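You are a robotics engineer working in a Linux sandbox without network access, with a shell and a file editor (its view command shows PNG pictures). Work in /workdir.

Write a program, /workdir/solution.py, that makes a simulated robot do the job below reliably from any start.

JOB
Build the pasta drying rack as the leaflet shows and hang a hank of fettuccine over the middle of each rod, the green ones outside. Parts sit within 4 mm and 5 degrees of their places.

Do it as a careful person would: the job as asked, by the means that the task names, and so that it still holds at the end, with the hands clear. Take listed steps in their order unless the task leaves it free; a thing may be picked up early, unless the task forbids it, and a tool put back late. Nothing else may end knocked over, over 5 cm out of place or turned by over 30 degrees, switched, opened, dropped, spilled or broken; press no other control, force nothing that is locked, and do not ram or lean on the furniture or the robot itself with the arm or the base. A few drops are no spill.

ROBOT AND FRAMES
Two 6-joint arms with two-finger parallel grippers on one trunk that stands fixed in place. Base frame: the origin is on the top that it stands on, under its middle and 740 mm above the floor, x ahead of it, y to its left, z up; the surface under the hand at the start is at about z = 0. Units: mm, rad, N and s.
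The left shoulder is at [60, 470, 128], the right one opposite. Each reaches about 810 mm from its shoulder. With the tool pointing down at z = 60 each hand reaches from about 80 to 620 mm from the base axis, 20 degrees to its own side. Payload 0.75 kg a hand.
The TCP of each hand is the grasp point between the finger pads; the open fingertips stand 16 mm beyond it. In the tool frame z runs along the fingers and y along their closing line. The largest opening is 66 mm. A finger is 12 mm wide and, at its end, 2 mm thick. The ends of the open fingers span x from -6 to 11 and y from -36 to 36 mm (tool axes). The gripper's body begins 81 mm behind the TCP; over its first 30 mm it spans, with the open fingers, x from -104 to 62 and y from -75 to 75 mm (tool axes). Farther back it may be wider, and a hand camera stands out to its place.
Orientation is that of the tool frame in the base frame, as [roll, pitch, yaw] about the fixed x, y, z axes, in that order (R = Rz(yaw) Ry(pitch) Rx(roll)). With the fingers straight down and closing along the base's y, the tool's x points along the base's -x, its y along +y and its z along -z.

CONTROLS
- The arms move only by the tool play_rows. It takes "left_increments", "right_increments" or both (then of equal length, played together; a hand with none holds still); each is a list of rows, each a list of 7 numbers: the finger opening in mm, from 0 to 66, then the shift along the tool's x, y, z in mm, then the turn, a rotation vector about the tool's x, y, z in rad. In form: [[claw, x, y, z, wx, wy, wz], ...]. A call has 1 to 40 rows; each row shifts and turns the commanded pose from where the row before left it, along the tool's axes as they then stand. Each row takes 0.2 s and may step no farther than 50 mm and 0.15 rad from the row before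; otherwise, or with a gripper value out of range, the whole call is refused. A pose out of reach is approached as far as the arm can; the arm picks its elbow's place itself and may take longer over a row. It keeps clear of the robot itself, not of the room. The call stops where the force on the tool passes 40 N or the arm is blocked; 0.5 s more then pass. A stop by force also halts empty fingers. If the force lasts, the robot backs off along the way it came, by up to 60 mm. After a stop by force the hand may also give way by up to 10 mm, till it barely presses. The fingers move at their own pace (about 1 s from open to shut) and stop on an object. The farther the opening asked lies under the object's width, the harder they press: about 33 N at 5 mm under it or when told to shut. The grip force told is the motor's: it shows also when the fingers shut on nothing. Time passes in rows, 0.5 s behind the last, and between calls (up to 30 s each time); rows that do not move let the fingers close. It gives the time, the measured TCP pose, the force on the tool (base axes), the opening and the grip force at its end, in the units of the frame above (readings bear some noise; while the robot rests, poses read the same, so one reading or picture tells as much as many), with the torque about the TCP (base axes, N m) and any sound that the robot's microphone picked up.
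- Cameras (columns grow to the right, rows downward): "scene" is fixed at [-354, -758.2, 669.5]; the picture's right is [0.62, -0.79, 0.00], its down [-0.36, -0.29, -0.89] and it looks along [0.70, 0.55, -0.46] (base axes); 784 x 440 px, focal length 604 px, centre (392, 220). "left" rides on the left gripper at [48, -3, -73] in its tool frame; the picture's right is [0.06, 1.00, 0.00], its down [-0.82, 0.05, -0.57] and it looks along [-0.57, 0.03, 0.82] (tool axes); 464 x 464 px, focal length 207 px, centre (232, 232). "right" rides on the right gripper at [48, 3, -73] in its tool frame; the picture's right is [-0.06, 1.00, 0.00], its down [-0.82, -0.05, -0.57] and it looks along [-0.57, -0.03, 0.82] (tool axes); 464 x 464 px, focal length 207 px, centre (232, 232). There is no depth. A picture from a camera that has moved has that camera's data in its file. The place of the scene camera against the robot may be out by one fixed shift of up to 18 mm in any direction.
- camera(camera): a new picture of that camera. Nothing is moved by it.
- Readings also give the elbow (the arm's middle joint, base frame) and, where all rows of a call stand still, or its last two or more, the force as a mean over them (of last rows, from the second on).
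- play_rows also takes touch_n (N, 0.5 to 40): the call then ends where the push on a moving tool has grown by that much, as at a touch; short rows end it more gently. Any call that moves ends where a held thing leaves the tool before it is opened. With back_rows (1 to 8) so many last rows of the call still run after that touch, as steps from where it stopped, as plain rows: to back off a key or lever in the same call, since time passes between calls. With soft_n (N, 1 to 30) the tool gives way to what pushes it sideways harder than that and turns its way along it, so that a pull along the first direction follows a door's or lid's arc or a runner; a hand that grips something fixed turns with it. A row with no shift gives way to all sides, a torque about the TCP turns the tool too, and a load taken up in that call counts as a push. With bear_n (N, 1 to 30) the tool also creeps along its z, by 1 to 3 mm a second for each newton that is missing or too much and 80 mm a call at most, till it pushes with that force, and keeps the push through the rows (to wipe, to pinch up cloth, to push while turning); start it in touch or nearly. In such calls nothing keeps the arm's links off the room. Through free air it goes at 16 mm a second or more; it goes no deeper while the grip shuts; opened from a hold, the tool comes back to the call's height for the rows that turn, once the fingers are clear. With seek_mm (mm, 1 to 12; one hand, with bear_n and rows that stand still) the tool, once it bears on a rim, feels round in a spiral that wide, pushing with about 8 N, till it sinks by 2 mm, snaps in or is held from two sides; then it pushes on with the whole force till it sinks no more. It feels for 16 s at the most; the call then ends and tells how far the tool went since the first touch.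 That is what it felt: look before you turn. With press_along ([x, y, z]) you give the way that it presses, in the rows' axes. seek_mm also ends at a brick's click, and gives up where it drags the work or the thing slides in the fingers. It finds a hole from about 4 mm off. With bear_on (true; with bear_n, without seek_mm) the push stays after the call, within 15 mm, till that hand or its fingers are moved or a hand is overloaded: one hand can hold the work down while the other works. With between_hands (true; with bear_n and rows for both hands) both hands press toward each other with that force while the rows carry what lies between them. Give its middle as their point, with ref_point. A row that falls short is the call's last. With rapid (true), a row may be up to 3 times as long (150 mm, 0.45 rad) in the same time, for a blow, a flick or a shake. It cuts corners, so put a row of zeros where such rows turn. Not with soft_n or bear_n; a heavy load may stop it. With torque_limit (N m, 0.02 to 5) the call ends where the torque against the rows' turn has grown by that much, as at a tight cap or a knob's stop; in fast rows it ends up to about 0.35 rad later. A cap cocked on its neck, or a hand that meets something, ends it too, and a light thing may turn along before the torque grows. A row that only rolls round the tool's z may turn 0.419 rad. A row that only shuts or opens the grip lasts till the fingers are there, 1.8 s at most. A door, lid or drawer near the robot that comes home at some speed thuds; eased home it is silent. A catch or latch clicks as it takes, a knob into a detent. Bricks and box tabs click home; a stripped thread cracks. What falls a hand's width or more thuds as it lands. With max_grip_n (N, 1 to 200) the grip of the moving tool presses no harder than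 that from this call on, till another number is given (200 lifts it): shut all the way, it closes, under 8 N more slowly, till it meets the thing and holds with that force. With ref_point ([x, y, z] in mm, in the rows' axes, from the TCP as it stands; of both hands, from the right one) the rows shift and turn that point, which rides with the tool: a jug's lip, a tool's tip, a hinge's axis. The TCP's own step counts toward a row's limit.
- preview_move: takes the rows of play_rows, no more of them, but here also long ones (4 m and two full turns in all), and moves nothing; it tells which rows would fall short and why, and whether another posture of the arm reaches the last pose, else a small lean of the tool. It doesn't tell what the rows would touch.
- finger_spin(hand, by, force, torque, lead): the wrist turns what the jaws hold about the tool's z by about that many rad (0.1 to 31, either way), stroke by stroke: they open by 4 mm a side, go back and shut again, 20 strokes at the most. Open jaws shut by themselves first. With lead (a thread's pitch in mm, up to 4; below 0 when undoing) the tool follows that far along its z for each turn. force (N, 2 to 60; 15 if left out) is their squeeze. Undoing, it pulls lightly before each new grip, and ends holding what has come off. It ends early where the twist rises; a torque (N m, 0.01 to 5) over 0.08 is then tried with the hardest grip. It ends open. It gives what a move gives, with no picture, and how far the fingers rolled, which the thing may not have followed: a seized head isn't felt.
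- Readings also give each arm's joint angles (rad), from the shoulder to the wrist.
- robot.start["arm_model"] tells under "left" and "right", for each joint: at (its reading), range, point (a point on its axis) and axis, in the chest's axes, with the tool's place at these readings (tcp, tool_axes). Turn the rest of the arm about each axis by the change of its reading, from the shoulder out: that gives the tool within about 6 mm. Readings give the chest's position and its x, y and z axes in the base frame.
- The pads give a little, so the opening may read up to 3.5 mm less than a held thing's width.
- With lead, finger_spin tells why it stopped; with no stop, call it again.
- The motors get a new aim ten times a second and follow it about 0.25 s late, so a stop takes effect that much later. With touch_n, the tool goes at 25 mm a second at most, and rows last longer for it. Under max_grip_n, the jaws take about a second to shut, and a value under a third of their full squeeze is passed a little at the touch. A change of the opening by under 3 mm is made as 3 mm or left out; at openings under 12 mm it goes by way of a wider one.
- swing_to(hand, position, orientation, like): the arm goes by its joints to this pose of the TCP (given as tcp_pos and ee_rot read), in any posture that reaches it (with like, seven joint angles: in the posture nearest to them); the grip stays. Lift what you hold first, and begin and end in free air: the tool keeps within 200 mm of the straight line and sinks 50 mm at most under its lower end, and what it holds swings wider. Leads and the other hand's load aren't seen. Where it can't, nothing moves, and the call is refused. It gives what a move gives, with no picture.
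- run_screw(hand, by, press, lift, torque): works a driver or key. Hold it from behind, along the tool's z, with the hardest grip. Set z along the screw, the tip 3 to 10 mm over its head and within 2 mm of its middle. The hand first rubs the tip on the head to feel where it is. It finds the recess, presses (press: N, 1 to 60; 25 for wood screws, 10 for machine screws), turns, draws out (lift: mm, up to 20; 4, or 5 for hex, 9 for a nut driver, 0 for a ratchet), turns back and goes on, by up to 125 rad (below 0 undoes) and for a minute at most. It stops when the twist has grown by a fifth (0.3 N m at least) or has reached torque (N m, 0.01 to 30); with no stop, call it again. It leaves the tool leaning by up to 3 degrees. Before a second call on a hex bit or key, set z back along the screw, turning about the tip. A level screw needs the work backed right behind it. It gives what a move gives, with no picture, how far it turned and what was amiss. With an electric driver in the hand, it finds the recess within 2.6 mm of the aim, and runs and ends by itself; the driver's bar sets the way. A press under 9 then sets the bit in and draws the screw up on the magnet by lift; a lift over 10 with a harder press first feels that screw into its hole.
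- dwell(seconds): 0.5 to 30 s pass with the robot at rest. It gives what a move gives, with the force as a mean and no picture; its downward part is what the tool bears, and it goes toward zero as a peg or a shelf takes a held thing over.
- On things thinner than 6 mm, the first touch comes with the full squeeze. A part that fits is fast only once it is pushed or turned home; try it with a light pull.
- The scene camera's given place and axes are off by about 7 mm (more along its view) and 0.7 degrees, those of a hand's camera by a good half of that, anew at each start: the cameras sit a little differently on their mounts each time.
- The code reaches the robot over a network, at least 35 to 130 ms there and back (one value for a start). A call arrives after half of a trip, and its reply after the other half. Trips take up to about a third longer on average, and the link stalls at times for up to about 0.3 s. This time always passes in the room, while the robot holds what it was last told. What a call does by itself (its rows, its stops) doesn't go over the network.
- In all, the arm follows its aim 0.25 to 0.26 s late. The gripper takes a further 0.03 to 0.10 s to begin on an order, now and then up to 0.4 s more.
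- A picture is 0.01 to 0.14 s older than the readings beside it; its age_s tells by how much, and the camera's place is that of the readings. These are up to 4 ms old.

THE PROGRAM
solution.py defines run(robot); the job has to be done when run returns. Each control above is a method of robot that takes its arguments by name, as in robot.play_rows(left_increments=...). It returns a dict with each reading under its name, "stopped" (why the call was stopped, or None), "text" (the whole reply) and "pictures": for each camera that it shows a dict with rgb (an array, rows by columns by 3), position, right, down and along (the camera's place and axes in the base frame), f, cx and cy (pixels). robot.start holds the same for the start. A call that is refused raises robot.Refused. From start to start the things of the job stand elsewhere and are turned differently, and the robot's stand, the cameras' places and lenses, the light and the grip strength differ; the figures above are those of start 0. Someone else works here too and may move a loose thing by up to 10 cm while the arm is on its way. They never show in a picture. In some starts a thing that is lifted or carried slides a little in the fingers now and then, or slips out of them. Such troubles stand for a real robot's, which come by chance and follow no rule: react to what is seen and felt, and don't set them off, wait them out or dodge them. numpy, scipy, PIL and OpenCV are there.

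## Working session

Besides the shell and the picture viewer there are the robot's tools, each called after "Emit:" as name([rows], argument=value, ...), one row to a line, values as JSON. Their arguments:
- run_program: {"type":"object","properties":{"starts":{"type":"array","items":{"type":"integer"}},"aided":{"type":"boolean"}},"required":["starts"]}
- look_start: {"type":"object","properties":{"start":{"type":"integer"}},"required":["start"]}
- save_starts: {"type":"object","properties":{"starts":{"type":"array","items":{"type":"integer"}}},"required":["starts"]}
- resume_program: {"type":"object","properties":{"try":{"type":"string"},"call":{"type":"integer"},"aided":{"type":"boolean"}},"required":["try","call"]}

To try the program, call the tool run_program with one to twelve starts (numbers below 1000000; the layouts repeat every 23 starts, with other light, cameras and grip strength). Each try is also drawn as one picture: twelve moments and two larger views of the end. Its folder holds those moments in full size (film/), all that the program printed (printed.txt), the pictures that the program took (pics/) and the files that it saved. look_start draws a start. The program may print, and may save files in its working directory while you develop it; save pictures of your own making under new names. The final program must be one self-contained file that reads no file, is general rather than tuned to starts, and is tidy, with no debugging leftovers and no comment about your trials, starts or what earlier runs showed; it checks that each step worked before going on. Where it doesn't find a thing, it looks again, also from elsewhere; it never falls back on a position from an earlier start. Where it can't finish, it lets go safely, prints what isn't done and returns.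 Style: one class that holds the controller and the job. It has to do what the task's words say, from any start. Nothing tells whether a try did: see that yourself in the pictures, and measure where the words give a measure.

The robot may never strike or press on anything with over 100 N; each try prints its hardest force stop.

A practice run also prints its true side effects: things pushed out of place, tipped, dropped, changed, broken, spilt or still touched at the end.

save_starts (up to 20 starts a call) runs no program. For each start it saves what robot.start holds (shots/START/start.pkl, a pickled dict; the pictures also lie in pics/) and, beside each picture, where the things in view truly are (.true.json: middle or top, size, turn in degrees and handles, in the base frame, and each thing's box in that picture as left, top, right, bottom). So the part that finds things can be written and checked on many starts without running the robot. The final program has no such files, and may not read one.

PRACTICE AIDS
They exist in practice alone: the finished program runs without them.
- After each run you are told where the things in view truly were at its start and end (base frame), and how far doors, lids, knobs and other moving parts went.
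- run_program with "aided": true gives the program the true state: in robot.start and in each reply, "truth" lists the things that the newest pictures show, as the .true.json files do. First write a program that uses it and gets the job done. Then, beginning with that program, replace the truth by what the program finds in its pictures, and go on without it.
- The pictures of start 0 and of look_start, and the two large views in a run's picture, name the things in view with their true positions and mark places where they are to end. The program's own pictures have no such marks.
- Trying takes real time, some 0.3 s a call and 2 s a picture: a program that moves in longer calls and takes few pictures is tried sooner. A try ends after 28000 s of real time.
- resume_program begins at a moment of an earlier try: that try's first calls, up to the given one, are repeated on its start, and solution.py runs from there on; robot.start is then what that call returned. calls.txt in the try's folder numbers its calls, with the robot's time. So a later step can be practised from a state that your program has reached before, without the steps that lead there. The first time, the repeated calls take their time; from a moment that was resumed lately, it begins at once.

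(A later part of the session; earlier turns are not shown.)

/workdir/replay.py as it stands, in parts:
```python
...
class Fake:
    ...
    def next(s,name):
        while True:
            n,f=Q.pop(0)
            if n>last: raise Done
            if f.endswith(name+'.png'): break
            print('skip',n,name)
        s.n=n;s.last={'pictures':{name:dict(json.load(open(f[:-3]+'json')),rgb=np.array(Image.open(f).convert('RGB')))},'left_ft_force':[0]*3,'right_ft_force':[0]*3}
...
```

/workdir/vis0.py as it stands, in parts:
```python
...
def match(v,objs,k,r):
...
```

```bash
cd /workdir && cat dev.py replay.py t1.py build.sh final.sh solution_dev.py; cat runs/040_start317/printed.txt | head -50; cat runs/040_start315/printed.txt
```

```text
"development harness: logging, truth, overlays"
import sys,pickle,time,copy,os
sys.path.insert(0,'/workdir')
from rack import *
import rack
np.set_printoptions(precision=2,suppress=True,linewidth=200)
KIND={'drying rack base':'base','rack post':'post','notched arm':'bar','drying rod':'rod','egg fettuccine hank':'yellow hank','spinach fettuccine hank':'green hank','pasta tray':'pasta tray','rod tray':'rod tray'}
class Tap:
    def __init__(s,robot): s.r=robot;s.start=robot.start;s.n=0;s.log=[];s.last=robot.start;s.Refused=robot.Refused;s.t=0
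    def __getattr__(s,name):
        f=getattr(s.r,name)
        def call(**k):
            r=f(**k);s.n+=1;s.last=r;s.t=r.get('time',s.t)
            s.log.append((s.n,name,k,{a:b for a,b in r.items() if a not in('pictures',)}))
            if r.get('stopped') or 'sound' in r['text'] or 'thud' in r['text']: print('  !!',s.n,name,r.get('stopped'),[l for l in r['text'].split('\n') if 'sound' in l or 'thud' in l])
            return r
        return call
def overlay(b,view,hand,rgb,z=2):
    im=cv2.resize((255*(rgb/255.)**.8).astype(np.uint8),None,fx=z,fy=z,interpolation=cv2.INTER_CUBIC)
    for part,fit in view.fits:
        if fit is None: continue
        M=inverse(view.eye.pose)@b.where(part);U=(project(view,apply(M,fit.points))+.5)*z-.5
        for u,a in zip(U,fit.agree): cv2.circle(im,(int(round(u[0]*16)),int(round(u[1]*16))),14,(0,255,255) if a>.5 else (255,0,0),-1,cv2.LINE_AA,4)
        cv2.putText(im,'%.2f'%fit.quality,tuple(U.mean(0).astype(int).tolist()),0,.5,(255,255,255),1)
    return im
def snapshot(b):
    memo={id(m):k for k,m in MODELS.items()};memo[id(b.robot)]=0
    return copy.deepcopy({k:v for k,v in vars(b).items() if k not in('robot','snaps','verbose','logf','survey','todo')},memo)
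def restore(b,s):
    s.setdefault("patience",30)
    for p in s["parts"]: vars(p).setdefault("checked",False)
    for h in s["hands"]:
        if h.grip: vars(h.grip).setdefault("makeshift",False)
    vars(b).update(copy.deepcopy(s))
    for p in b.parts: p.shape=MODELS[p.kind]
def describe(s):
    U=s.pose@s.grip.tool
    return f"{s.hand.name[0]} w{s.grip.width}{'M'*s.grip.makeshift} l{np.degrees(np.arccos(-U[2,2])):.0f}{'f' if U[2,0]>.01 else ''} c{s.cost:.1f}+{s.crowding:.1f} at {s.pose[:3,3].round()}"
def ypr(T): return '(%.0f,%.0f,%.0f y%.0f t%.0f)'%(*T[:3,3],np.degrees(np.arctan2(T[1,0],T[0,0])),np.degrees(tilt_of(T)))
class Dev(RackBuilder):
    def __init__(s,robot): s.logf=open('log.txt','w',1);super().__init__(Tap(robot))
    def say(s,*a): print(s.robot.n,*a,file=s.logf)
    def look(s,hand,*a,**k):
        snap=snapshot(s);v=super().look(hand,*a,**k);n=s.robot.n
        os.makedirs('ov',exist_ok=True);cv2.imwrite(f'ov/{n:03d}.jpg',overlay(s,v,hand,s.robot.last['pictures'][hand.name]['rgb'])[...,::-1],[1,88])
        pickle.dump((hand.name,snap,snapshot(s)),open(f'ov/{n:03d}.pkl','wb'))
        s.say(f'  look {hand.name[0]}',' '.join(f"{p.kind[:2]}{'*' if p.holder else ''}{int(f.quality*100)}/{f.count}" for p,f in v.fits if f and f.count>=12))
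        s.note_truth();return v
    def note_truth(s):
        seen=s.robot.__dict__.setdefault('seen',[])
        for t in s.robot.last.get('truth',[]):
            c=np.array(t['centre'],float)
            if not any(n==t['name'] and norm(c-d)<(1.3 if n in('leaflet','pasta tray','rod tray') else 2.5) for n,d in seen):
                if not any(h.load and KIND.get(t['name'])==h.load.kind and norm(s.where(h.load)[:3,3]-c)<9 for h in s.hands) and s.steps:
                    s.say('     truth',t['name'],t['centre'],t.get('yaw'),t.get('tilt'))
                seen.append((t['name'],c))
    def judge(s):
        T={}
        for c in('scene','left','right'):
            for t in s.robot.camera(camera=c).get('truth',[]): T[t['name'],tuple(t['centre'])]=t
        base=[t for t in T.values() if t['name']=='drying rack base']
        if not base: return
        B=pose(rot_z(base[0]['yaw']*DEG),base[0]['centre']);out=[]
        homes={'post':[(95,0,89)],'bar':[(95,0,170)],'rod':[(0,30,177),(0,80,177)],'yellow hank':[(0,30,131)],'green hank':[(0,80,131)]}
        for t in sorted(T.values(),key=lambda t:t['name']):
            k=KIND.get(t['name'])
            if k in homes:
                p=np.abs(apply(inverse(B),np.array(t['centre'],float)));a=(t['yaw']-base[0]['yaw']+45)%90-45
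                out.append('%s%.0f/%d/%d'%(k[:2],min(norm(p-h) for h in homes[k]),abs(a),t['tilt']*(k!='rod')))
        print('JUDGE',*out);s.say('JUDGE',*out)
    def carry(s,hand,T,*a,**k):
        m=super().carry(hand,T,*a,**k);D=inverse(s.seat_pose(s.target))@s.where(hand.load);tips=FITS[hand.load.kind].tips
        s.say('  at',*(apply(D,tips)-tips).round(1),'miss',m.mean(0).round(1),'F',np.round(s.robot.last[hand.name+'_ft_force']));return m
    def adjust(s,seat): s.say('ADJUST',(twist_between(s.seat_pose(seat),s.where(seat.part))*[1,1,1,57,57,57]).round(1));print(s.robot.n,'adjust',seat.kind);super().adjust(seat)
    def pick(s,st):
        s.say('PICK',st.part.kind,describe(st),'t',s.robot.t,'cpu %.0f'%time.process_time());super().pick(st)
        s.say('held',st.hand.width,(twist_between(inverse(st.grip.tool),st.part.pose)*[1,1,1,57,57,57]).round(1))
    def insert(s,st): s.say('INSERT' if st.seat is s.target else 'STAGE-IN-SEAT',describe(st),'swing',(st.swing/DEG).round());super().insert(st)
    def leave_seated(s,h,seat,w):
        part=h.load;super().leave_seated(h,seat,w)
        s.say('END',(twist_between(s.seat_pose(seat),s.where(part))*[1,1,1,57,57,57]).round(1),ypr(s.where(part)))
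    def set_down(s,st): s.say('SETDOWN',describe(st),ypr(st.pose));print(s.robot.n,'setdown',st.hand.load.kind);super().set_down(st)
    def find(s,p): s.say('FIND',p.kind,ypr(s.where(p)));print(s.robot.n,'find',p.kind);super().find(p);s.say('found',ypr(s.where(p)))
    def inspect(s,h,seats):
        r=super().inspect(h,seats)
        s.say('INSPECT',*[(twist_between(s.seat_pose(t),s.where(t.part))*[1,1,1,57,57,57]).round(1) if t.part else 'redo' for t in seats])
        if any(t.part is None for t in seats): print(s.robot.n,'redo')
        return r
    def recognise(s,p,views,reach,*a):
        r=super().recognise(p,views,reach,*a);f=LAST[0];s.say('  recognise',p.kind,reach,r,'%.2f/%.2f'%(f.merit,f.quality),ypr(f.pose));return r
    def survey(s,*a):
        super().survey(*a)
        s.say('SURVEY',*[p.kind[:2]+ypr(s.where(p))+'L'*p.lost for p in s.parts])
    def attempt(s,action,*a):
        def f(*a):
            try: return action(*a)
            except Trouble as e: s.say('TROUBLE',e);print(s.robot.n,end=' ');raise
        return super().attempt(f,*a)
    def save(s): pickle.dump((s.robot.log,{}),open('dev.pkl','wb'));s.say('DONE t',s.robot.t,'cpu %.0f'%time.process_time())
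    @classmethod
    def resume(c,robot,run,call):
        s=c.__new__(c);s.robot=Tap(robot);s.robot.n=call;s.logf=open('log.txt','w',1)
        restore(s,pickle.load(open(f'/workdir/runs/{run}/ov/{call:03d}.pkl','rb'))[2]);s.survey=lambda *a:None
        return s
LAST=[None]
def _keep(f):
    def g(*a,**k): LAST[0]=f(*a,**k);return LAST[0]
    return g
rack.search=_keep(rack.search);rack.search_leaflet=_keep(rack.search_leaflet)
_st=rack.search_tray
def _st2(*a):
    f=_st(*a);print('  tray',f.kind,'%.2f %.2f'%(f.merit,f.kit),ypr(f.pose),file=open('log2.txt','a'));return f
rack.search_tray=_st2
def guarded(b,job):
    import traceback
    try: job(b)
    except Exception: traceback.print_exc(file=sys.stdout)
    b.save()
def full(b): b.run();b.judge()
def down(az,lean,p): return pose(rot_z(az*DEG)@rot_y((180-lean)*DEG),p)
def extra(r): return ' | '.join(l for l in r['text'].split('\n') if not l.startswith(('time','left_','right_','chest','left j','right j')))
def pics(run):
    "call number -> picture dict"
    import glob,json
    from PIL import Image
    log,snaps=pickle.load(open(f'/workdir/runs/{run}/dev.pkl','rb'))
    fs=[f for f in sorted(glob.glob(f'/workdir/runs/{run}/pics/*.png'),key=lambda f:int(f.split('/')[-1].split('_')[0])) if '/000_' not in f]
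    ns=[n for n,name,k,r in log if name=='camera'][-len(fs):]
    class P(dict):
        def __missing__(s,n):
            f=fs[ns.index(n)];return dict(json.load(open(f[:-3]+'json')),rgb=np.array(Image.open(f).convert('RGB')))
    return P(),log,snaps
class Faulty(Dev):
    "lets go of chosen parts on purpose, to practise the recovery"
    plans=[]
    def __init__(s,robot):
        super().__init__(robot);n=os.path.getsize('/workdir/counter');open('/workdir/counter','a').write('x')
        s.todo=list(s.plans[n%len(s.plans)]);print('plan',s.todo)
    def fault(s,when,hand):
        f=(when,hand.load.kind)
        if f in s.todo:
            s.todo.remove(f);s.say('FAULT',f);print(s.robot.n,'FAULT',f);hand.claw=hand.grip.width+5
            s.robot.play_rows(**{hand.name+'_increments':[[float(hand.claw),0,0,0,0,0,0]]});s.set_fingers(hand,0.0)
    def tumble(s,hand):
        kind=hand.load.kind;f=next((f for f in s.todo if f[0] in('tumble','rack') and f[1]==kind),None)
        if not f: return
        rng=np.random.default_rng();gap=s.clearance_now(hand);T=s.where(hand.load)
        for _ in range(3000):
            a=rng.choice([-1,1])*rng.uniform(65,180 if kind=='bar' else 100)*DEG*(kind!='rod')
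            at=(T[:3,3]+rng.normal(size=3)*50 if f[0]=='tumble' else s.base.pose[:3,3]+rng.normal(size=3)*90)*[1,1,0]+Z*rng.uniform(40,110 if f[0]=='tumble' else 260)
            U=pose(rot_z(rng.normal())@T[:3,:3]@(rot_y(a) if kind=='bar' else rot_x(a)),at)
            q=solve(hand.shoulder,U@inverse(hand.load.pose))
            if q is not None and at[0]>200 and gap(q)>12 and s.travel(hand,q): break
        s.say('TUMBLE',round(a/DEG),ypr(U));s.fault(f[0],hand)
    def pick(s,st): super().pick(st);s.tumble(st.hand);s.fault('lift',st.hand)
    def bring(s,place): super().bring(place);s.fault('over',place.hand)
    def hover(s,place,*a): super().hover(place,*a);s.fault('hover',place.hand)
    def ease_home(s,place,*a): s.fault('in',place.hand);return super().ease_home(place,*a)
    def inspect(s,h,seats):
        if len(seats)>4:
            for i,seat in enumerate(s.steps[2]):
                if ('adjust',i) in s.todo: s.todo.remove(('adjust',i));s.adjust(seat);return True
        return super().inspect(h,seats)
class Dropper(Dev):
    "lets parts fall here and there, and saves views with the truth"
    def truth_of(s,part):
        T=[np.array(t['centre'],float) for c in('scene',) for t in s.robot.camera(camera=c).get('truth',[]) if KIND.get(t['name'])==part.kind]+s.seen_truth(part)
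        others=[s.where(p)[:3,3] for p in s.parts if p.kind==part.kind and p is not part]
        return max(T,key=lambda c:min(norm(c-o) for o in others),default=None)
    def seen_truth(s,part): return [np.array(t['centre'],float) for n,name,k,r in s.robot.log[-8:] for t in r.get('truth',[]) if KIND.get(t['name'])==part.kind]
    def drop(s,kind,rng):
        s.target=seat=next(t for step in s.steps for t in step if t.kind==kind)
        parts=[p for p in s.parts if p.kind==kind and not p.lost and not hasattr(p,'fell')]
        plan=s.cheapest(s.picks(parts),s.places(s.choices(kind),seat,s.solids(but=parts)))
        if not plan: return
        s.pick(plan.pick);hand=plan.pick.hand;part=hand.load;part.fell=True
        if rng.random()<.6:
            gap=s.clearance_now(hand)
            for _ in range(30):
                d=(s.base.pose[:3,3]-s.where(part)[:3,3])*[1,1,0]*rng.uniform(.1,1.1)+np.r_[rng.normal(size=2)*30,rng.uniform(0,60)]
                q=solve(hand.shoulder,shift(d)@s.tool(hand))
                if q is not None and gap(q)>15: s.go(hand,q);break
        s.say('DROP',kind,ypr(s.where(part)));s.set_fingers(hand,hand.grip.opening);s.recover();s.robot.dwell(seconds=1.)
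        for _ in range(2):
            if part.lost: s.attempt(s.find,part)
            c=s.truth_of(part);s.say('TRUTH',kind,c);ok=c is not None and not part.lost and norm(s.where(part)[:3,3]-c)<25
            print(s.robot.n,kind,'OK' if ok else 'MISS',ypr(s.where(part)),c)
        if not ok and c is not None: s.reset(part,shift(c),np.eye(6));part.searches=0;s.attempt(s.find,part)
    def run(s):
        rng=np.random.default_rng()
        s.survey(2)
        for kind in rng.permutation(['post','post','rod','rod','bar','yellow hank','green hank']):
            if s.attempt(s.drop,str(kind),rng) is None:
                s.attempt(s.recover)
                for h in s.hands:
                    if h.load: s.attempt(s.put_aside,h)
"replays the pictures of a run without logs through the Dev estimator: replay.py RUN LASTCALL [FROM_SNAPSHOT_CALL]"
import sys,glob,json,os
from dev import *
from PIL import Image
run=sys.argv[1];last=int(sys.argv[2]);S=int(run.split('start')[1])
L=[l.split() for l in open(f'runs/{run}/calls.txt')]
cams=[int(l[0]) for l in L if l[-1]=='camera']
fs=[f for f in sorted(glob.glob(f'/workdir/runs/{run}/pics/*.png'),key=lambda f:int(f.split('/')[-1].split('_')[0])) if '/000_' not in f]
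Q=[(n,f) for n,f in zip(cams[-len(fs):],fs)]
class Done(BaseException): pass
class Fake:
    Refused=KeyError
    def __init__(s): s.start=pickle.load(open(f'/workdir/shots/{S}/start.pkl','rb'));s.n=0;s.t=0;s.log=[]
    def next(s,name):
        while True:
            n,f=Q.pop(0)
            if n>last: raise Done
            if f.endswith(name+'.png'): break
            print('skip',n,name)
        s.n=n;s.last={'pictures':{name:dict(json.load(open(f[:-3]+'json')),rgb=np.array(Image.open(f).convert('RGB')))},'left_ft_force':[0]*3,'right_ft_force':[0]*3}
    def camera(s,camera): return s.last
    def dwell(s,**k): return None
class R(Dev):
    def __init__(s,robot): s.logf=open('log.txt','w',1);RackBuilder.__init__(s,robot)
    def read(s,reply):
        if reply: super().read(reply)
    def play(s,hand,commands,**k):
        hand.command=np.array(commands[-1]);hand.reading=hand.aim-hand.rest
        hand.width=hand.claw or hand.grip.width-1.5
    def nearest(s,stances,i):
        f=Q[0][1];h=s.hands[f.endswith('right.png')];T=camera_pose(json.load(open(f[:-3]+'json')))@inverse(h.given_mount)
        def d(st):
            q=st.postures[i];return norm(twist_between(T,forward(h.shoulder,q-s.joint_error(h,q)))*[1,1,1,200,200,200])
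        st=min([t for t in stances if t.hand is h],key=d);s.say('nearest %.0f'%d(st));st.crowding=st.crowding or 0;return st
    def pick(s,st): super().pick(s.nearest(s.picks([p for p in s.parts if p.kind==st.part.kind and not p.lost],True),1))
    def insert(s,st):
        seats=[t for t in s.seats() if t.kind==st.seat.kind and not t.part];mine=st.seat is s.target
        st=s.nearest([p for t in seats for p in s.places([(st.hand,st.grip)],t,[])],2)
        if mine: s.target=st.seat
        super().insert(st)
    def look(s,hand,*a,**k):
        s.robot.next(hand.name);T=camera_pose(s.robot.last['pictures'][hand.name])@inverse(hand.given_mount)
        q=solve(hand.shoulder,T,-0.05);q=hand.reading if q is None else q
        for _ in range(5): q=q+np.linalg.solve(tool_twists(hand.shoulder,q),twist_between(forward(hand.shoulder,q),T))
        d=norm((forward(hand.shoulder,hand.reading)-T)[:3,3])
        if d>12: s.say('  jump %.0f'%d)
        hand.reading=q;hand.aim=q+hand.rest
        try: return super().look(hand,*a,**k)
        finally:
            for h in s.hands:
                if h.load: s.say('     in hand',(twist_between(inverse(h.grip.tool),h.load.pose)*[1,1,1,57,57,57]).round(1))
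os.makedirs(f'runs/R{run}',exist_ok=True);robot=Fake();os.chdir(f'runs/R{run}')
if len(sys.argv)>3:
    n=int(sys.argv[3]);b=R(robot);restore(b,pickle.load(open(f'ov/{n:03d}.pkl','rb'))[2]);b.survey=lambda *a:None;Q[:]=[q for q in Q if q[0]>n];robot.n=n
    robot.last={'left_ft_force':[0]*3,'right_ft_force':[0]*3}
    if len(sys.argv)>4:
        n=int(sys.argv[4]);Q[:]=[q for q in Q if q[0]>=n]
        for seat in b.steps[2]:
            if not seat.part:
                p=next(p for p in b.parts if p.kind=='rod' and not p.seat);T=b.seat_pose(seat);b.reset(p,T,spread(T,2,1,1,1),ground=b.base);b.lodge(p,seat,True)
        b.jostle();b.jostle();b.look(b.hands[1]);b.look(b.hands[1])
        for p in b.parts: p.checked=True
        for h in b.hands: h.reading=h.aim=np.array([-0.25*np.sign(h.shoulder[1]),-0.55,1.75,0,1.5,0])
else: b=R(robot)
try: b.run()
except Done: pass
from dev import *
import glob,json
from PIL import Image
run='040_start317'
L=[l.split() for l in open(f'runs/{run}/calls.txt')];cams=[int(l[0]) for l in L if l[-1]=='camera']
fs=[f for f in sorted(glob.glob(f'runs/{run}/pics/*.png'),key=lambda f:int(f.split('/')[-1].split('_')[0])) if '/000_' not in f];F=dict(zip(cams[-len(fs):],fs))
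b=Dev.__new__(Dev);restore(b,pickle.load(open(f'runs/R{run}/ov/341.pkl','rb'))[2]);h=b.hands[1];p=h.load
for n in (326,344,349,353):
    f=F[n];v=make_view(dict(json.load(open(f[:-3]+'json')),rgb=np.array(Image.open(f).convert('RGB'))));v.eye=Record(pose=b.camera(h));b.mask_robot(v,h)
    pads=b.tool(h)@shift(8*Z);T=b.where(p);S=[clues(v,p.kind,[])];r=refine(p.kind,S,T,[])
    def rel(U): return twist_between(np.eye(4),inverse(pads)@U@inverse(T)@pads)[[0,2,4]]*[1,1,57]
    print(n,'true q %.2f sup %.1f es %.1f'%(r.quality,r.support,edge_score(p.kind,S,r.pose)),rel(r.pose).round())
    for k,tw in enumerate(([0,0,0],[5,8,4],[8,10,-8],[-6,8,10])):
        last=pads@motion(np.array([tw[0],0,tw[1],0,tw[2]*DEG,0]))@inverse(pads)@T
        r=search_between_pads(p.kind,v,last,pads,np.random.default_rng(k));print('   ',tw,'q %.2f sup %.1f es %.1f'%(r.quality,r.support,edge_score(p.kind,S,r.pose)),rel(r.pose).round())
cd /workdir && cat src/*.py > rack.py; python3 -c "import rack"
cd /workdir && sh build.sh && { cat rack.py; printf '\n\ndef run(robot):\n    RackBuilder(robot).run()\n'; } > solution.py && python3 -c "import solution"
import sys;sys.path.insert(0,'/workdir')
from dev import *
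def run(robot): guarded(Dev(robot),full)
Trouble: the yellow hank has shifted in the fingers
Trouble: the right arm was stopped: out of reach
Trouble: a yellow hank is not to be seen
Trouble: a base is not to be seen
Trouble: a base is not to be seen
Trouble: a base is not to be seen
Trouble: a base is not to be seen
Trouble: a yellow hank is not to be seen
Trouble: a yellow hank is not to be seen
Trouble: a yellow hank is not to be seen
Trouble: a bar is not to be seen
Trouble: a bar is not to be seen
Trouble: a bar is not to be seen
Trouble: the left camera cannot get a view
Trouble: a bar is not to be seen
Trouble: a bar is not to be seen
Trouble: a bar is not to be seen
Trouble: a bar is not to be seen
Trouble: a post is not to be seen
Trouble: a post is not to be seen
Trouble: a post is not to be seen
Trouble: a post is not to be seen
Trouble: a post is not to be seen
Not done: a post is not placed; a post is not placed; a bar is no longer seen in its place; a bar is no longer seen in its place; a rod is no longer seen in its place; a rod is no longer seen in its place; a rod is no longer seen in its place; a rod is no longer seen in its place; a yellow hank is not placed; a yellow hank is not placed; a green hank is not placed; a green hank is not placed.
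Trouble: the post has left the right hand
Trouble: a post is not to be seen
Trouble: a post is not to be seen
Trouble: the right camera cannot get a view
Trouble: a post is not to be seen
Trouble: there is no post left to take
Trouble: there is no clear way for the right arm
The rack is built and the pasta hangs on it.
```

```bash
cd /workdir && cat src/a_geom.py | sed -n 1,253p; sed -n 336,420p runs/040_start317/calls.txt | awk '{printf "%s:%s ", $1,$NF}'; echo; cat ed.py; cat raw.py
```

```text
"""Builds the pasta drying rack and hangs the fettuccine on it.

The hand cameras do all the measuring: edge models of the parts are fitted to each
picture, and one Kalman filter holds the parts' poses together with the errors of the
arms and of the camera mounts. Units are mm and rad; poses are 4 x 4 matrices, and small
motions are twists (shift, turn).
"""
from itertools import islice, product, takewhile
from types import SimpleNamespace as Record

import cv2
import numpy as np
from scipy.spatial.transform import Rotation

X, Y, Z = np.eye(3)
DEG = np.pi / 180
norm = np.linalg.norm


# ---------------------------------------------------------------- rigid motions

def rot_x(a):
    c, s = np.cos(a), np.sin(a)
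    return np.array([[1, 0, 0], [0, c, -s], [0, s, c]])


def rot_y(a):
    c, s = np.cos(a), np.sin(a)
    return np.array([[c, 0, s], [0, 1, 0], [-s, 0, c]])


def rot_z(a):
    c, s = np.cos(a), np.sin(a)
    return np.array([[c, -s, 0], [s, c, 0], [0, 0, 1]])


def pose(R=np.eye(3), p=(0, 0, 0)):
    T = np.eye(4)
    T[:3, :3], T[:3, 3] = R, p
    return T


def shift(p):
    return pose(p=p)


def inverse(T):
    return pose(T[:3, :3].T, -T[:3, :3].T @ T[:3, 3])


def apply(T, points):
    return points @ T[:3, :3].T + T[:3, 3]


def motion(twist):
    return pose(Rotation.from_rotvec(twist[3:]).as_matrix(), twist[:3])


def twist_between(A, B):
    D = inverse(A) @ B
    return np.r_[D[:3, 3], Rotation.from_matrix(D[:3, :3]).as_rotvec()]


def adjoint(T):
    R = T[:3, :3]
    return np.block([[R, np.cross(T[:3, 3], R.T).T], [np.zeros((3, 3)), R]])


def unit(v):
    return v / np.maximum(norm(v, axis=-1, keepdims=True), 1e-9)


def level_pose(p, along):
    """The pose at p whose x runs along the given way and whose y is level."""
    x = unit(along)
    y = unit(np.cross(Z, x))
    return pose(np.c_[x, y, np.cross(x, y)], p)


def tilt_of(T):
    return np.arccos(np.clip(T[2, 2], -1, 1))


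def spread(T, level, height, tilt, yaw):
    """Covariance, in the axes of pose T, of deviations given in the base's axes."""
    R = np.kron(np.eye(2), T[:3, :3])
    return R.T @ np.diag(np.square([level, level, height, tilt * DEG, tilt * DEG, yaw * DEG])) @ R


# ---------------------------------------------------------------- part models

def box(x, y, z):
    return np.sort(np.array([x, y, z], float), axis=1).T


def creases(boxes):
    """The edges of a union of axis-parallel boxes."""
    grid = [np.unique(boxes[:, :, a]) for a in range(3)]
    cells = np.stack(np.meshgrid(*[(g[1:] + g[:-1]) / 2 for g in grid], indexing="ij"), -1)[..., None, :]
    full = np.pad(((cells > boxes[:, 0]) & (cells < boxes[:, 1])).all(-1).any(-1), 1).astype(int)
    edges = []
    for a in range(3):
        b, c = (a + 1) % 3, (a + 2) % 3
        f = full.transpose(a, b, c)
        crease = (f[:, 1:, 1:] + f[:, 1:, :-1] + f[:, :-1, 1:] + f[:, :-1, :-1]) % 2
        change = np.diff(crease, axis=0)
        for j, k in zip(*np.nonzero(crease.any(0))):
            for ends in zip(np.flatnonzero(change[:, j, k] > 0), np.flatnonzero(change[:, j, k] < 0)):
                edge = np.zeros((2, 3))
                edge[:, a], edge[:, b], edge[:, c] = grid[a][list(ends)], grid[b][j], grid[c][k]
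                edges.append(edge)
    return np.array(edges)


def prism(profile, x0, x1, caps=(-X, X), smooth=True):
    """Edges of a (y, z) profile drawn out along x, as (ends, face normals, smooth)."""
    step = np.diff(profile, axis=0)
    normals = unit(np.c_[np.zeros(len(step)), step[:, 1], -step[:, 0]])
    edges = []
    for i, normal in enumerate(normals):
        if i or np.allclose(profile[0], profile[-1]):
            edges.append(([[x0, *profile[i]], [x1, *profile[i]]], [normals[i - 1], normal], smooth))
        for x, face in zip((x0, x1), caps):
            edges.append(([[x, *profile[i]], [x, *profile[i + 1]]], [normal, face], False))
    return edges


def circle(radius, start=0.0, end=360.0, sides=16):
    angles = np.linspace(start, end, sides + 1) * DEG
    return radius * np.c_[np.cos(angles), np.sin(angles)]


def model(boxes, edges=None, convex=True):
    """A shape: boxes that fill it, and the edges that a camera may see of it."""
    boxes = np.array(boxes)
    if edges is None:
        edges, convex = [(edge, [Z, -Z], False) for edge in creases(boxes)], False
    ends, normals, smooth = (np.array(column) for column in zip(*edges))
    return Record(boxes=boxes, ends=ends.astype(float), normals=normals, smooth=smooth, convex=convex,
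                  radius=norm(np.abs(boxes).max((0, 1))), girth=np.median(np.ptp(boxes, axis=(0, 1))))


POST_X = 95.0
NOTCH_Y = (-80.0, -30.0, 30.0, 80.0)
HANK_ARCH = 46.0
BOARD = np.array([box((-125, 125), (-75, 75), (-12, 12))])


def base_model(hole=11.3):
    z = (-12, 12)
    boxes = [box((-POST_X + hole, POST_X - hole), (-75, 75), z), box((-125, 125), (-75, 75), (-12, -8))]
    for s in (1, -1):
        boxes += [box((-125, 125), (s * hole, s * 75), z), box((s * (POST_X + hole), s * 125), (-75, 75), z)]
    return model(boxes)


def square(half, z):
    """The rim of a square hole in a level face."""
    return [([(out + along) * half + Z * z, (out - along) * half + Z * z], [Z * np.sign(z)] * 2, False)
            for out, along in ((X, Y), (-X, Y), (Y, X), (-Y, X))]


def post_model(tenon=6.9, shoulder=69.0, half=10.95):
    return model([box((-half, half), (-half, half), (-97, shoulder)), box((-tenon, tenon), (-tenon, tenon), (60, 97))])


def bar_model(hole=7.35, notch=6.35, depth=11.9, lip=2.1, flare=2.0, inner=30.1, outer=80.3,
              side=11.9, low=-12.6, end=98.0):
    floor, top = 13 - depth, []
    boxes = [box((-side, side), (s * hole, s * end), (low, floor)) for s in (1, -1)]
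    boxes += [box((s * hole, s * side), (-hole, hole), (low, 13)) for s in (1, -1)]
    for y in (outer, inner, -inner, -outer):
        wall = np.array([(notch + flare, 13), (notch, 13 - lip), (notch, floor)])
        top += [*(wall + [y, 0]), *(wall[::-1] * [-1, 1] + [y, 0])]
    for s in (1, -1):
        for inset, z in ((notch, 13 - lip), (notch + flare, 13)):
            spans = (hole, inner - inset), (inner + inset, outer - inset), (outer + inset, end)
            boxes += [box((-side, side), (s * y0, s * y1), (floor, z)) for y0, y1 in spans]
    profile = np.array([(end, low), (end, 13), *top, (-end, 13), (-end, low), (end, low)])
    edges = prism(profile, -side, side, smooth=False) + square(hole, 13) + square(hole, low)
    return model(boxes, edges, convex=False)


def rod_model(shaft=6.0, neck=111.0, knob=9.0, end=118.8):
    edges = prism(circle(shaft, sides=32), -neck, neck, caps=())
    boxes = [box((-neck, neck), (-6, 6), (-6, 6))]
    for s in (1, -1):
        edges += prism(circle(knob, sides=12), s * neck, s * end, caps=(0 * X, s * X))
        boxes.append(box((s * neck, s * 121), (-9, 9), (-9, 9)))
    return model(boxes, edges)


def hank_model(bend=9.1, half=24.7):
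    leg = np.array([(13.0, -49), (9.6, 17)])
    profile = np.vstack([leg, circle(bend, 4, 176, 6) + [0, 55 - bend], leg[::-1] * [-1, 1]])
    boxes = [box((-25, 25), (-w, w), z) for w, z in ((10, (10, 55)), (12, (-25, 10)), (14, (-55, -25)))]
    return model(boxes, prism(profile, -half, half))


def tray_model(length, width, top, fittings, rim=9.0, foot=2.5, corner=16.0):
    """A tray is fitted by its outline alone: the rim's far sides and the foot's near ones."""
    x, y = length / 2, width / 2
    edges = []
    for out, along, reach, span in ((X, Y, x, y), (-X, Y, x, y), (Y, X, y, x), (-Y, X, y, x)):
        side = np.outer((-1, 1), along * (span - corner))
        face = unit(out * rim - Z * foot)
        edges.append((side + out * reach + Z * (rim - top / 2), [face, Z], True))
        edges.append((side + out * (reach - foot) - Z * top / 2, [face, -Z], True))
    boxes = [box((-x, x), (-y, y), (0, 4))] + fittings
    for s in (1, -1):
        boxes += [box((s * (x - 6), s * x), (-y, y), (0, rim)), box((-x, x), (s * (y - 6), s * y), (0, rim))]
    return model(np.array(boxes) - Z * top / 2, edges)


ROD_TRAY_FITTINGS = ([box((x - 5, x + 5), (-115, 54), (4, 16)) for x in (-95, 95)]
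                     + [box((x - 17, x + 17), (75, 109), (4, 22)) for x in (-20, 75)])
PASTA_TRAY_FITTINGS = [box((42, 78), (y - 9, y + 9), (4, 24)) for y in (-90, -30, 30, 90)]
MODELS = {"base": base_model(), "post": post_model(), "bar": bar_model(), "rod": rod_model(),
          "yellow hank": hank_model(), "green hank": hank_model(),
          "rod tray": tray_model(270, 250, 22, ROD_TRAY_FITTINGS),
          "pasta tray": tray_model(250, 250, 24, PASTA_TRAY_FITTINGS),
          "leaflet": model([box((-210, 210), (-0.5, 0.5), (-153, 153))])}
MODEL_ERRORS = {"yellow hank": (0.5, 0.006), "green hank": (0.5, 0.006), "rod tray": (1.5, 0.012),
                "pasta tray": (1.5, 0.012), "leaflet": (4.0, 0.03)}

# The places that a tray's fittings have for the parts, in the tray's axes.
KITS = {"rod tray": [("rod", (0, y, 11)) for y in (-95, -52, -9, 34)] + [("post", (x, 92, 90)) for x in (-20, 75)],
        "pasta tray": [("bar", (x, 0, 5)) for x in (-88, -28)] + [("green hank", (60, y, 47)) for y in (-90, 30)]
                      + [("yellow hank", (60, y, 47)) for y in (-30, 90)]}


def fence(x, y, height):
    """A solid that keeps the arms out of a part of the room."""
    return np.array([box(x, y, (-100, height))]), np.eye(4)


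WALLS = [fence((700, 900), (-900, 900), 900), fence((-900, 900), (635, 900), 900)]
BACK_OF_TABLE = fence((520, 900), (-900, 900), 330)


def hidden(boxes, eye, points):
    """Which of the points one of the boxes hides from the eye."""
    ray = points - eye
    ray = np.where(np.abs(ray) < 1e-9, 1e-9, ray)[:, None]
    t0, t1 = (boxes[:, 0] + 0.05 - eye) / ray, (boxes[:, 1] - 0.05 - eye) / ray
    enter, leave = np.minimum(t0, t1).max(-1), np.maximum(t0, t1).min(-1)
    return ((enter < leave) & (leave > 0) & (enter < 1)).any(1)


def distance(boxes, points):
    """Signed distance of each point from the nearest of the boxes."""
    d = np.maximum(boxes[:, 0] - points[:, None], points[:, None] - boxes[:, 1])
    return (norm(np.maximum(d, 0), axis=-1) + np.minimum(d.max(-1), 0)).min(1)
336:camera 337:play_rows 338:play_rows 339:play_rows 340:play_rows 341:camera 342:camera 343:play_rows 344:camera 345:play_rows 346:dwell 347:play_rows 348:play_rows 349:camera 350:play_rows 351:camera 352:play_rows 353:camera 354:camera 355:play_rows 356:play_rows 357:play_rows 358:play_rows 359:play_rows 360:play_rows 361:play_rows 362:camera 363:camera 364:play_rows 365:play_rows 366:play_rows 367:play_rows 368:play_rows 369:camera 370:camera 371:play_rows 372:camera 373:camera 374:play_rows 375:play_rows 376:play_rows 377:play_rows 378:play_rows 379:play_rows 380:play_rows 381:camera 382:camera 383:play_rows 384:play_rows 385:play_rows 386:play_rows 387:play_rows 388:camera 389:camera 390:play_rows 391:camera 392:camera 393:play_rows 394:play_rows 395:play_rows 396:play_rows 397:camera 398:camera 399:play_rows 400:play_rows 401:play_rows 402:play_rows 403:play_rows 404:play_rows 405:play_rows 406:camera 407:camera 408:play_rows 409:play_rows 410:play_rows 411:play_rows 412:play_rows 413:camera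 414:camera 415:play_rows 416:play_rows 417:play_rows 418:play_rows 419:play_rows 420:play_rows 
def sub(f,a,b):
    f=f if '/' in f or f.endswith('.py') else next(iter(__import__('glob').glob(f'src/{f}_*.py')))
    s=open(f).read();assert s.count(a)==1,(f,s.count(a),a);open(f,'w').write(s.replace(a,b))
def between(f,a,e,b):
    "replaces from the start of a to the start of e"
    f=f if '/' in f or f.endswith('.py') else next(iter(__import__('glob').glob(f'src/{f}_*.py')))
    s=open(f).read();i=s.index(a);j=s.index(e,i+1) if e else len(s);open(f,'w').write(s[:i]+b+s[j:])
import sys,glob
from mont import mont
run=sys.argv[1];a,b=map(int,sys.argv[2:4]);step=int(sys.argv[4]) if len(sys.argv)>4 else 1
L=[l.split() for l in open(f'runs/{run}/calls.txt')]
cams=[int(l[0]) for l in L if l[-1]=='camera']
fs=[f for f in sorted(glob.glob(f'runs/{run}/pics/*.png'),key=lambda f:int(f.split('/')[-1].split('_')[0])) if '/000_' not in f]
print(len(cams),len(fs));cams=cams[-len(fs):]
sel=[(f,n) for f,n in zip(fs,cams) if a<=n<=b][::step]
W=int(sys.argv[5]) if len(sys.argv)>5 else 8;mont([f for f,n in sel],W,(1920//W,)*2,'v/a.jpg',[f'{n}{f[-8]}' for f,n in sel])
```

```bash
cd /workdir && cat src/b_arm.py; tail -60 runs/R040_start317/log.txt
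```

```text
# ---------------------------------------------------------------- the arms

UPPER_ARM = np.array([59.55, 0, 300])
FOREARM, HAND = 300.0, 199.72
JOINT_AXES = (Z, Y, Y, Z, Y, Z)
JOINT_TURNS = (rot_z, rot_y, rot_y, rot_z, rot_y, rot_z)
LINKS = (0 * Z, UPPER_ARM, 0 * Z, FOREARM * Z, 0 * Z, HAND * Z)
JOINT_LOW = np.array([-1.29, -1.5, 0.45, -2.9, 0.3, -2.9])
JOINT_HIGH = np.array([1.29, 1.17, 2.85, 2.9, 2.0, 2.9])


def chain(shoulder, q):
    """The tool's pose, the joints' axes and places, and the links' orientations."""
    R, p = np.eye(3), shoulder
    axes, places, links = [], [], []
    for turn, axis, angle, link in zip(JOINT_TURNS, JOINT_AXES, q, LINKS):
        axes.append(R @ axis)
        places.append(p)
        R = R @ turn(angle)
        p = p + R @ link
        links.append(R)
    return pose(R, p), np.array(axes), np.array(places), links


def forward(shoulder, q):
    return chain(shoulder, q)[0]


def joint_twists(shoulder, q):
    _, axes, places, _ = chain(shoulder, q)
    return np.vstack([np.cross(places, axes).T, axes.T])


def tool_twists(shoulder, q):
    return adjoint(inverse(forward(shoulder, q))) @ joint_twists(shoulder, q)


def gravity_torques(shoulder, q):
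    """Roughly the torque (N m) that the arm's own weight puts on each joint."""
    T, axes, places, _ = chain(shoulder, q)
    weights = ((2, 8.0, (places[1] + places[2]) / 2), (4, 9.0, (places[2] + places[4]) / 2),
               (6, 8.0, (places[4] + T[:3, 3]) / 2))
    return sum((np.arange(6) < joints) * -force * np.cross(axes, at - places)[:, 2]
               for joints, force, at in weights) / 1000


def solve(shoulder, T, overrun=0.0):
    """Joint angles (elbow up, wrist bent down) for a tool pose, or None if out of reach.
    A joint that would pass its end by less than `overrun` stays at that end."""
    wrist = T[:3, 3] - HAND * T[:3, 2] - shoulder
    upper, lean = norm(UPPER_ARM), np.arctan2(UPPER_ARM[0], UPPER_ARM[2])
    cosine = (wrist @ wrist - upper ** 2 - FOREARM ** 2) / (2 * upper * FOREARM)
    if abs(cosine) > 1:
        return None
    bend, waist = np.arccos(cosine), np.arctan2(wrist[1], wrist[0])
    lift = (np.arctan2(norm(wrist[:2]), wrist[2]) - lean
            - np.arctan2(FOREARM * np.sin(bend), upper + FOREARM * cosine))
    W = (rot_z(waist) @ rot_y(lift + bend + lean)).T @ T[:3, :3]
    q = np.array([waist, lift, bend + lean, np.arctan2(W[1, 2], W[0, 2]),
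                  np.arccos(np.clip(W[2, 2], -1, 1)), np.arctan2(W[2, 1], -W[2, 0])])
    within = np.clip(q, JOINT_LOW, JOINT_HIGH)
    return within if np.abs(q - within).max() <= overrun else None


def strain(q):
    """Zero in an easy posture; grows near full stretch, a straight wrist and the joints' ends."""
    room = np.minimum(q - JOINT_LOW, JOINT_HIGH - q) / [0.1, 0.2, 0.45, 0.5, 0.55, 0.4]
    return np.square(np.maximum(1 - room, 0)).sum()


def beads(a, b, radius, end_radius=None):
    """Balls (x, y, z, radius) strung from a to b."""
    a, b = np.r_[a, radius], np.r_[b, end_radius or radius]
    return np.linspace(a, b, int(norm(b[:3] - a[:3]) / (0.55 * (a[3] + b[3]))) + 2)


def finger_balls():
    rows = []
    for z, x0, x1, gap, radius in ((14.7, -3.5, 5, 0, 1.3), (11, -4, 5, 0.4, 1.8), (6, -5, 5, 0.9, 2.7),
                                   (0, -6, 5, 1.5, 3.8), (-8, -7.5, 6, 2.3, 5.4), (-18, -9, 7.5, 3.3, 7.4),
                                   (-31, -11, 11, 4.6, 10), (-47, -15, 17, 6, 12), (-66, -10, 11, 7, 12)):
        rows.append(beads((x0, gap + radius, z), (x1, gap + radius, z), radius))
    return np.vstack(rows)


FINGER_BALLS = finger_balls()
BODY_BALLS = np.vstack([beads((x, -63, -90), (x, 63, -90), 13) for x in (-5, 8)]
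                       + [beads((25, 0, -86), (51, 0, -83), 8, 13)]
                       + [beads((-40, y, -122), (-86, y, -120), 21) for y in (-8, 8)]
                       + [beads((0, y, -125), (0, y, -200), 30) for y in (-8, 8)])
TRUNK_BALLS = beads((0, 0, 10), (-25, 0, 170), 62, 45)


def gripper_balls(opening):
    finger = FINGER_BALLS + [0, opening / 2, 0, 0]
    return np.vstack([finger, finger * [1, -1, 1, 1], BODY_BALLS])


def moved(T, balls):
    return np.c_[apply(T, balls[:, :3]), balls[:, 3]]


def link_balls(shoulder, q):
    _, _, places, links = chain(shoulder, q)
    knee = shoulder + links[1][:, 2] * UPPER_ARM[2]
    return np.vstack([beads(shoulder, knee, 38), beads(knee, places[2], 48), beads(places[2], places[4], 40)])


def foot_balls(shoulder):
    plate = [[*(shoulder[:2] + at), 0, 25] for at in circle(85.0, sides=20)]
    return np.vstack([beads(shoulder * [1, 1, 0.2], shoulder, 68, 60), plate])


def part_balls(shape):
    """Small balls all over a shape's boxes, for the clearance of a carried part."""
    grids = [np.meshgrid(*[np.linspace(lo + 1, hi - 1, int((hi - lo) / 11) + 2) for lo, hi in b.T])
             for b in shape.boxes]
    points = np.vstack([np.stack(grid, -1).reshape(-1, 3) for grid in grids])
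    points = points[np.unique(np.rint(points / 7), axis=0, return_index=True)[1]]
    return np.c_[points, np.ones(len(points))]


def gap_between(balls, others):
    d = np.square(balls[:, :3]).sum(1)[:, None] + np.square(others[:, :3]).sum(1) - 2 * balls[:, :3] @ others[:, :3].T
    return (np.sqrt(np.maximum(d, 0)) - balls[:, 3:] - others[:, 3]).min()


def gap_to_solids(balls, solids, far=60.0):
    """The least gap between the balls and the (boxes, pose) solids, up to `far`."""
    gap = far
    for boxes, T in solids:
        local = (balls[:, :3] - T[:3, 3]) @ T[:3, :3]
        outside = np.maximum(boxes[:, 0].min(0) - local, local - boxes[:, 1].max(0)).max(1) - balls[:, 3]
        near = outside < gap
        if near.any():
            gap = min(gap, (distance(boxes, local[near]) - balls[near, 3]).min())
    return gap


# ---------------------------------------------------------------- grasps

def grasp(point, turn, lean, flip, width, spare, cost, depth=8.0, roll=0.0, drop=0.0, makeshift=False):
    """A grasp in the part's axes. The tool comes from above, turned about the part's z and
    leaning about its closing line; `point` lies `depth` beyond the TCP, between the fingertips."""
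    R = rot_x(roll * DEG) @ rot_z(turn * DEG) @ rot_y((180 - lean) * DEG) @ rot_z(flip * np.pi)
    return Record(tool=pose(R, point) @ shift(-depth * Z), width=width, opening=min(width + spare, 66.0),
                  depth=depth, cost=cost, drop=drop, least=1.0, makeshift=makeshift)


def list_grasps(kind):
    ways = [(lean, flip) for lean in (0, 15, 30, 45, 60, 75, 90) for flip in (0, 1)]
    found = []
    if kind == "post":
        heights = {0: (55,), 15: (55,), 30: (45, 30), 45: (30, 5), 60: (20, -15), 75: (10, -20), 90: (10, -20)}
        for lean, flip in ways:
            found += [grasp(z * Z, turn, lean, flip, 22, 20, abs(lean - 45) / 60 + 0.3 * flip + z / 100, 7)
                      for z in heights[lean] for turn in (0, 90, 180, 270)]
            found += [grasp(10 * Z, turn, lean, flip, 22, 14, 2.5 + 0.3 * flip, 11)
                      for turn in (0, 90, 180, 270) if lean > 30]
    elif kind == "bar":
        for lean, flip in ways[:10]:
            found += [grasp(3 * Z, turn, lean, flip, 24, 16, lean / 60 + 0.3 * flip) for turn in (90, 270)]
            found += [grasp(10 * Z, turn, lean, flip, 47, 7, 0.8 + lean / 60 + 0.3 * flip, 10) for turn in (0, 180)]
    elif kind == "rod":
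        for lean, flip in ways[:10]:
            found += [grasp(0 * Z, turn, lean, flip, 12, 16, (lean + abs(roll)) / 60 + 0.3 * flip, 6, roll)
                      for turn in (0, 180) for roll in (-30, -15, 0, 15, 30)]
            found += [grasp(x * X, turn, lean, flip, 12, 16, 12 + lean / 60 + 0.3 * flip, 6)
                      for turn in (0, 180) for x in (-54, 54)]
            found += [grasp(0 * Z, turn, lean, flip, 12, 12, 2.5 + lean / 60 + 0.3 * flip, 11) for turn in (0, 180)]
    else:
        for lean, flip in ways:
            found += [grasp(z * Z, turn, lean, flip, 22, 14, abs(lean - 15) / 90 + 0.3 * flip + (z - 30) / 15)
                      for turn in (0, 180) for z in (30, 40)]
            found += [grasp(51 * Z, turn, lean, flip, 50, 16, 5 + lean / 90 + 0.3 * flip, 10, drop=9.5)
                      for turn in (90, 270)]
    return found


def list_makeshifts(kind):
    """Grasps that serve only to move a part that lies awkwardly: anywhere along it and from all sides."""
    along, stations, sides = {"post": (Z, (-60, 0, 50), [(0, 0, 22), (90, 0, 22)]),
                              "bar": (Y, (-55, 55), [(90, 0, 24), (0, 90, 26)]),
                              "rod": (X, (-100, -54, 0, 54, 100), [(0, roll, 12) for roll in (-15, 0, 15)]),
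                              "hank": (Z, (-30, 0, 35), [(90, 0, 50)])}[kind.split()[-1]]
    found = []
    for at, (turn, roll, width), lean, flip in product(stations, sides, range(0, 360, 15), (0, 1)):
        slant = abs(along @ rot_x(roll * DEG) @ rot_z(turn * DEG) @ rot_y(-lean * DEG) @ Z)
        if slant < 0.9:
            cost, depth = 2 * abs(slant - 0.6) + abs(at) / 50 + 0.3 * flip, 14 if slant > 0.6 else 11
            found.append(grasp(at * along, turn, lean, flip, width, 12, cost, depth, roll, makeshift=True))
    return found


def twins(kind):
    """The turns that map a part onto itself."""
    turns = [rot_z(a * DEG) for a in range(0, 360, {"post": 90, "pasta tray": 90, "leaflet": 360}.get(kind, 180))]
    if kind == "rod":
        turns = [R @ rot_x(a * DEG) for R in turns for a in range(-60, 61, 15)]
    return [pose(R) for R in turns]


def turn_between(kind, A, B):
    """The angle between two poses of a part; a rod's roll does not count."""
    return np.arccos(min(abs(A[:3, 0] @ B[:3, 0]), 1)) if kind == "rod" else norm(twist_between(A, B)[3:])


def is_clear(kind, grip):
    """Whether the open hand can reach that grasp without touching the part itself."""
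    return all(gap_to_solids(moved(grip.tool @ shift(-back * Z), gripper_balls(grip.opening)),
                             [(MODELS[kind].boxes, np.eye(4))]) > 1 for back in (0, 20))


GRASPS = {kind: [grip for grip in list_grasps(kind) + list_makeshifts(kind) if is_clear(kind, grip)]
          for kind in ("post", "bar", "rod", "yellow hank", "green hank")}
BACK_OFF, LIFT = 50.0, 40.0


def fitting(tips, pivot, depth, rise, play, end, slack, grip=200, swings=((0, 0),)):
    """How a part goes into its seat. It is clear of it at height `rise`; its `tips` enter at `depth`, if
    within `play` of the opening; it is let go at height `end`, and may then shift and turn about its `pivot`
    by `slack` (mm and degrees). A hank may come in swung about its rod, by so many degrees at first and at last."""
    return Record(tips=np.array(tips, float), pivot=pivot * Z, depth=depth, rise=rise, play=play, end=end,
                  slack=np.diag(np.square(np.multiply(slack, [1, 1, 1, DEG, DEG, DEG]))), grip=grip,
                  swings=np.array(swings) * DEG)


HANK_SWINGS = [(0, 0)] + [(s * first, s * last) for s in (1, -1) for first, last in ((18, 0), (35, 0), (35, 10))]
HANK_FIT = fitting([-55 * Z], HANK_ARCH, 108, 120, 3.0, 1.5, (2.2, 2.0, 1.0, 1.5, 0.6, 1.5), 5, HANK_SWINGS)
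FITS = {"post": fitting([-97 * Z], -97, 20, 48, 0.5, -2.5, (0.3, 0.3, 0.3, 1.0, 0.8, 1)),
        "bar": fitting([-13 * Z], -13, 28, 52, 0.8, -2.5, (2.0, 2.6, 0.6, 1.5, 1.2, 1.8)),
        "rod": fitting([95 * X, -95 * X], 0, 12, 36, 1.6, 0, (2.0, 2.4, 1.5, 1, 1, 1)),
        "yellow hank": HANK_FIT, "green hank": HANK_FIT}


def choices_of(stances):
    """The different (hand, grip) pairs of the stances."""
    return list({(s.hand.name, id(s.grip)): (s.hand, s.grip) for s in stances}.values())


def over(kind, seated, height, swing):
    """A part's pose on its way in, at that height over its seated pose."""
    angle = np.interp(height, (5, FITS[kind].rise), swing[::-1])
    return seated @ pose(rot_x(angle), HANK_ARCH * Z) @ shift((height - HANK_ARCH) * Z)
309   jump 58
309   look r ba94/32 le100/28 ro89/50 ro80/93 ro85/121 ba76/123 po95/23 po79/22 ro77/71 ba74/113
311   jump 78
311   look r ba79/62 ro97/30 pa100/30 ro85/48 ro86/88 ro83/72 ro90/70 ba89/102 ba63/94 po86/19 po85/22
311 nearest 7
311 PICK yellow hank r w22 l18 c0.0+0.0 at [ 408. -471.   57.] t 0 cpu 3
313   look r gr86/48 ye85/26 ye73/77
315   look r gr87/55 ye96/13 ye80/68
319   look r gr85/63 ye90/19 ye*79/56
319      in hand [0.5 0.4 0.1 0.1 0.6 0.1]
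319 held 20.5 [0.5 0.4 0.1 0.1 0.6 0.1]
319 nearest 8
319 INSERT r w22 l16 c1.1+0.0 at [353. -84. 143.] swing [-18.   0.]
322   look r ba84/40 ro99/26 ro87/44 ro95/31 ro97/13 ro96/20 po74/26 ye*85/56
322      in hand [ 0.4  0.2  0.  -0.2  1.2 -0. ]
324   look l ba98/63 ro81/107 ro84/54 ro91/90 ro91/48 ba79/47 ba89/176 po86/32 po85/21 ye*83/63
324      in hand [-0.6 -0.2  0.5 -0.5  1.8  0.2]
324   at [ -0.5   5.8 119. ] miss [-0.5 -0.  -0.1] F [0 0 0]
326   look r ba95/32 ro97/21 ro81/44 ro94/32 ro88/12 ro98/22 po73/26 ye*87/58
326      in hand [-0.5 -0.2  0.5 -0.6  1.9  0.1]
327   look l ba98/59 ro81/109 ro94/54 ro91/91 ro88/48 ba78/47 ba90/180 po85/33 po85/19 ye*94/61
327      in hand [-3.3  0.1  1.7  0.   4.1  2.3]
327   at [ -0.1   3.8 113.4] miss [-0.1 -0.  -0. ] F [0 0 0]
327   at [ -0.2   3.1 111.5] miss [-0.2 -0.  -0. ] F [0 0 0]
327   at [ -0.2  -0.  101. ] miss [-0.2 -0.  -0.1] F [0 0 0]
327   at [-0.2 -4.7 77.5] miss [-0.2  0.  -0.1] F [0 0 0]
327   at [-0.2 -6.3 53.6] miss [-0.2  0.  -0.1] F [0 0 0]
327   at [-0.2 -4.8 29.5] miss [-0.2  0.  -0.1] F [0 0 0]
327   at [-0.2 -0.1  5.4] miss [-0.2  0.  -0.1] F [0 0 0]
335   look r ba100/38 ro100/17 ro85/15 ro61/28 ba89/28 ye*97/39
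335      in hand [-0.9 -0.3  1.  -1.   2.   0.3]
336   look l ba98/60 ro81/109 ro91/53 ro88/57 ro88/54 ba89/28 ba90/179 po83/32 ye*95/25
336      in hand [-4.5  0.5 -0.2  0.3  4.8  2.7]
336   at [-0.  0.  5.] miss [-0.  0. -0.] F [0 0 0]
336   at [-0.   0.   1.5] miss [-0.  0. -0.] F [0 0 0]
341   look r ba90/22 ro99/22 ro85/12 ro80/29 ba93/34 ye*94/42
341      in hand [-1.2 -0.5  0.4 -0.9  2.8  0.7]
342   look l ba97/61 ro80/109 ro88/52 ro92/57 ro86/50 ba94/25 ba90/180 po87/33 ye*91/25
342      in hand [-4.6  0.4  0.2  1.   5.1  4.2]
344   jump 73
344   look r ba88/27 ro81/34 ro63/55 ro95/22 ro90/18 ro91/15 ba56/55 po66/36 ye45/38
351   look l ba100/59 ro84/107 ro84/78 ro70/64 ro87/69 ba80/58 ba91/160 po85/34 po97/18 ye55/21
351 END [ 4.   1.7 -1.4  1.5 -1.8 -1.3] (352,-89,143 y136 t2)
353   jump 108
353   look r ro24/26 ro45/43 ro40/24 ro30/49 ba22/75 po45/17 ye33/27
```

```bash
cd /workdir && cat > hq.py <<'EOF'
import glob,re,collections,numpy as np
D=collections.defaultdict(list)
for f in sorted(glob.glob('runs/0[23]*/log.txt')):
    if int(f[5:8])<28: continue
    h=None
    for l in open(f):
        w=l.split()
        if len(w)>2 and w[1]=='PICK':
            h=next(x for x in w[2:] if x in('l','r'))
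        if len(w)>2 and w[1]=='look':
            for x in w[3:]:
                m=re.match(r'(\w\w)\*(\d+)/(\d+)',x)
                if m: D[m[1],w[2]==h].append((int(m[2]),int(m[3]),f,w[0]))
for k,v in sorted(D.items()):
    q=np.array([a[0] for a in v]);c=np.array([a[1] for a in v])
    print(k,len(v),'q pct',np.percentile(q,[0.5,2,10,50]),'count',np.percentile(c,[2,10,50,90]),'low',[(a[0],a[1],a[2][5:-8],a[3]) for a in v if a[0]<50][:8])
EOF
python3 hq.py; grep -l "shifted" runs/*/printed.txt | tr '\n' ' '
```

```text
('ba', False) 494 q pct [74.465 76.    84.    91.   ] count [ 80.   92.3 119.  187. ] low []
('ba', True) 658 q pct [74.285 77.    82.    89.   ] count [178.56 198.   264.   283.3 ] low []
('gr', False) 454 q pct [67.265 70.06  82.    92.   ] count [14. 22. 45. 68.] low []
('gr', True) 607 q pct [66.  73.  79.6 88. ] count [21. 36. 51. 69.] low [(39, 61, '034_start161', '498')]
('po', False) 413 q pct [24.26 73.24 82.   92.  ] count [ 27.   32.2 111.  133. ] low [(23, 132, '030_start120', '49'), (16, 129, '030_start120', '52'), (14, 115, '030_start120', '63'), (44, 118, '032_start144', '60')]
('po', True) 551 q pct [57.75 84.   89.   95.  ] count [ 84. 104. 123. 140.] low [(9, 75, '030_start120', '47'), (2, 76, '030_start120', '51'), (1, 74, '030_start120', '62')]
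('ro', False) 299 q pct [65.98 71.88 79.   89.  ] count [ 37.   45.   76.  104.2] low []
('ro', True) 1499 q pct [68. 75. 82. 90.] count [30.72 40.   50.   89.  ] low []
('ye', False) 516 q pct [65.15 72.3  81.   93.  ] count [14. 20. 35. 57.] low []
('ye', True) 671 q pct [64.35 70.4  79.   89.  ] count [29. 36. 52. 68.] low []
runs/032_start138/printed.txt runs/034_start161/printed.txt runs/038_start243/printed.txt runs/040_start317/printed.txt 
```

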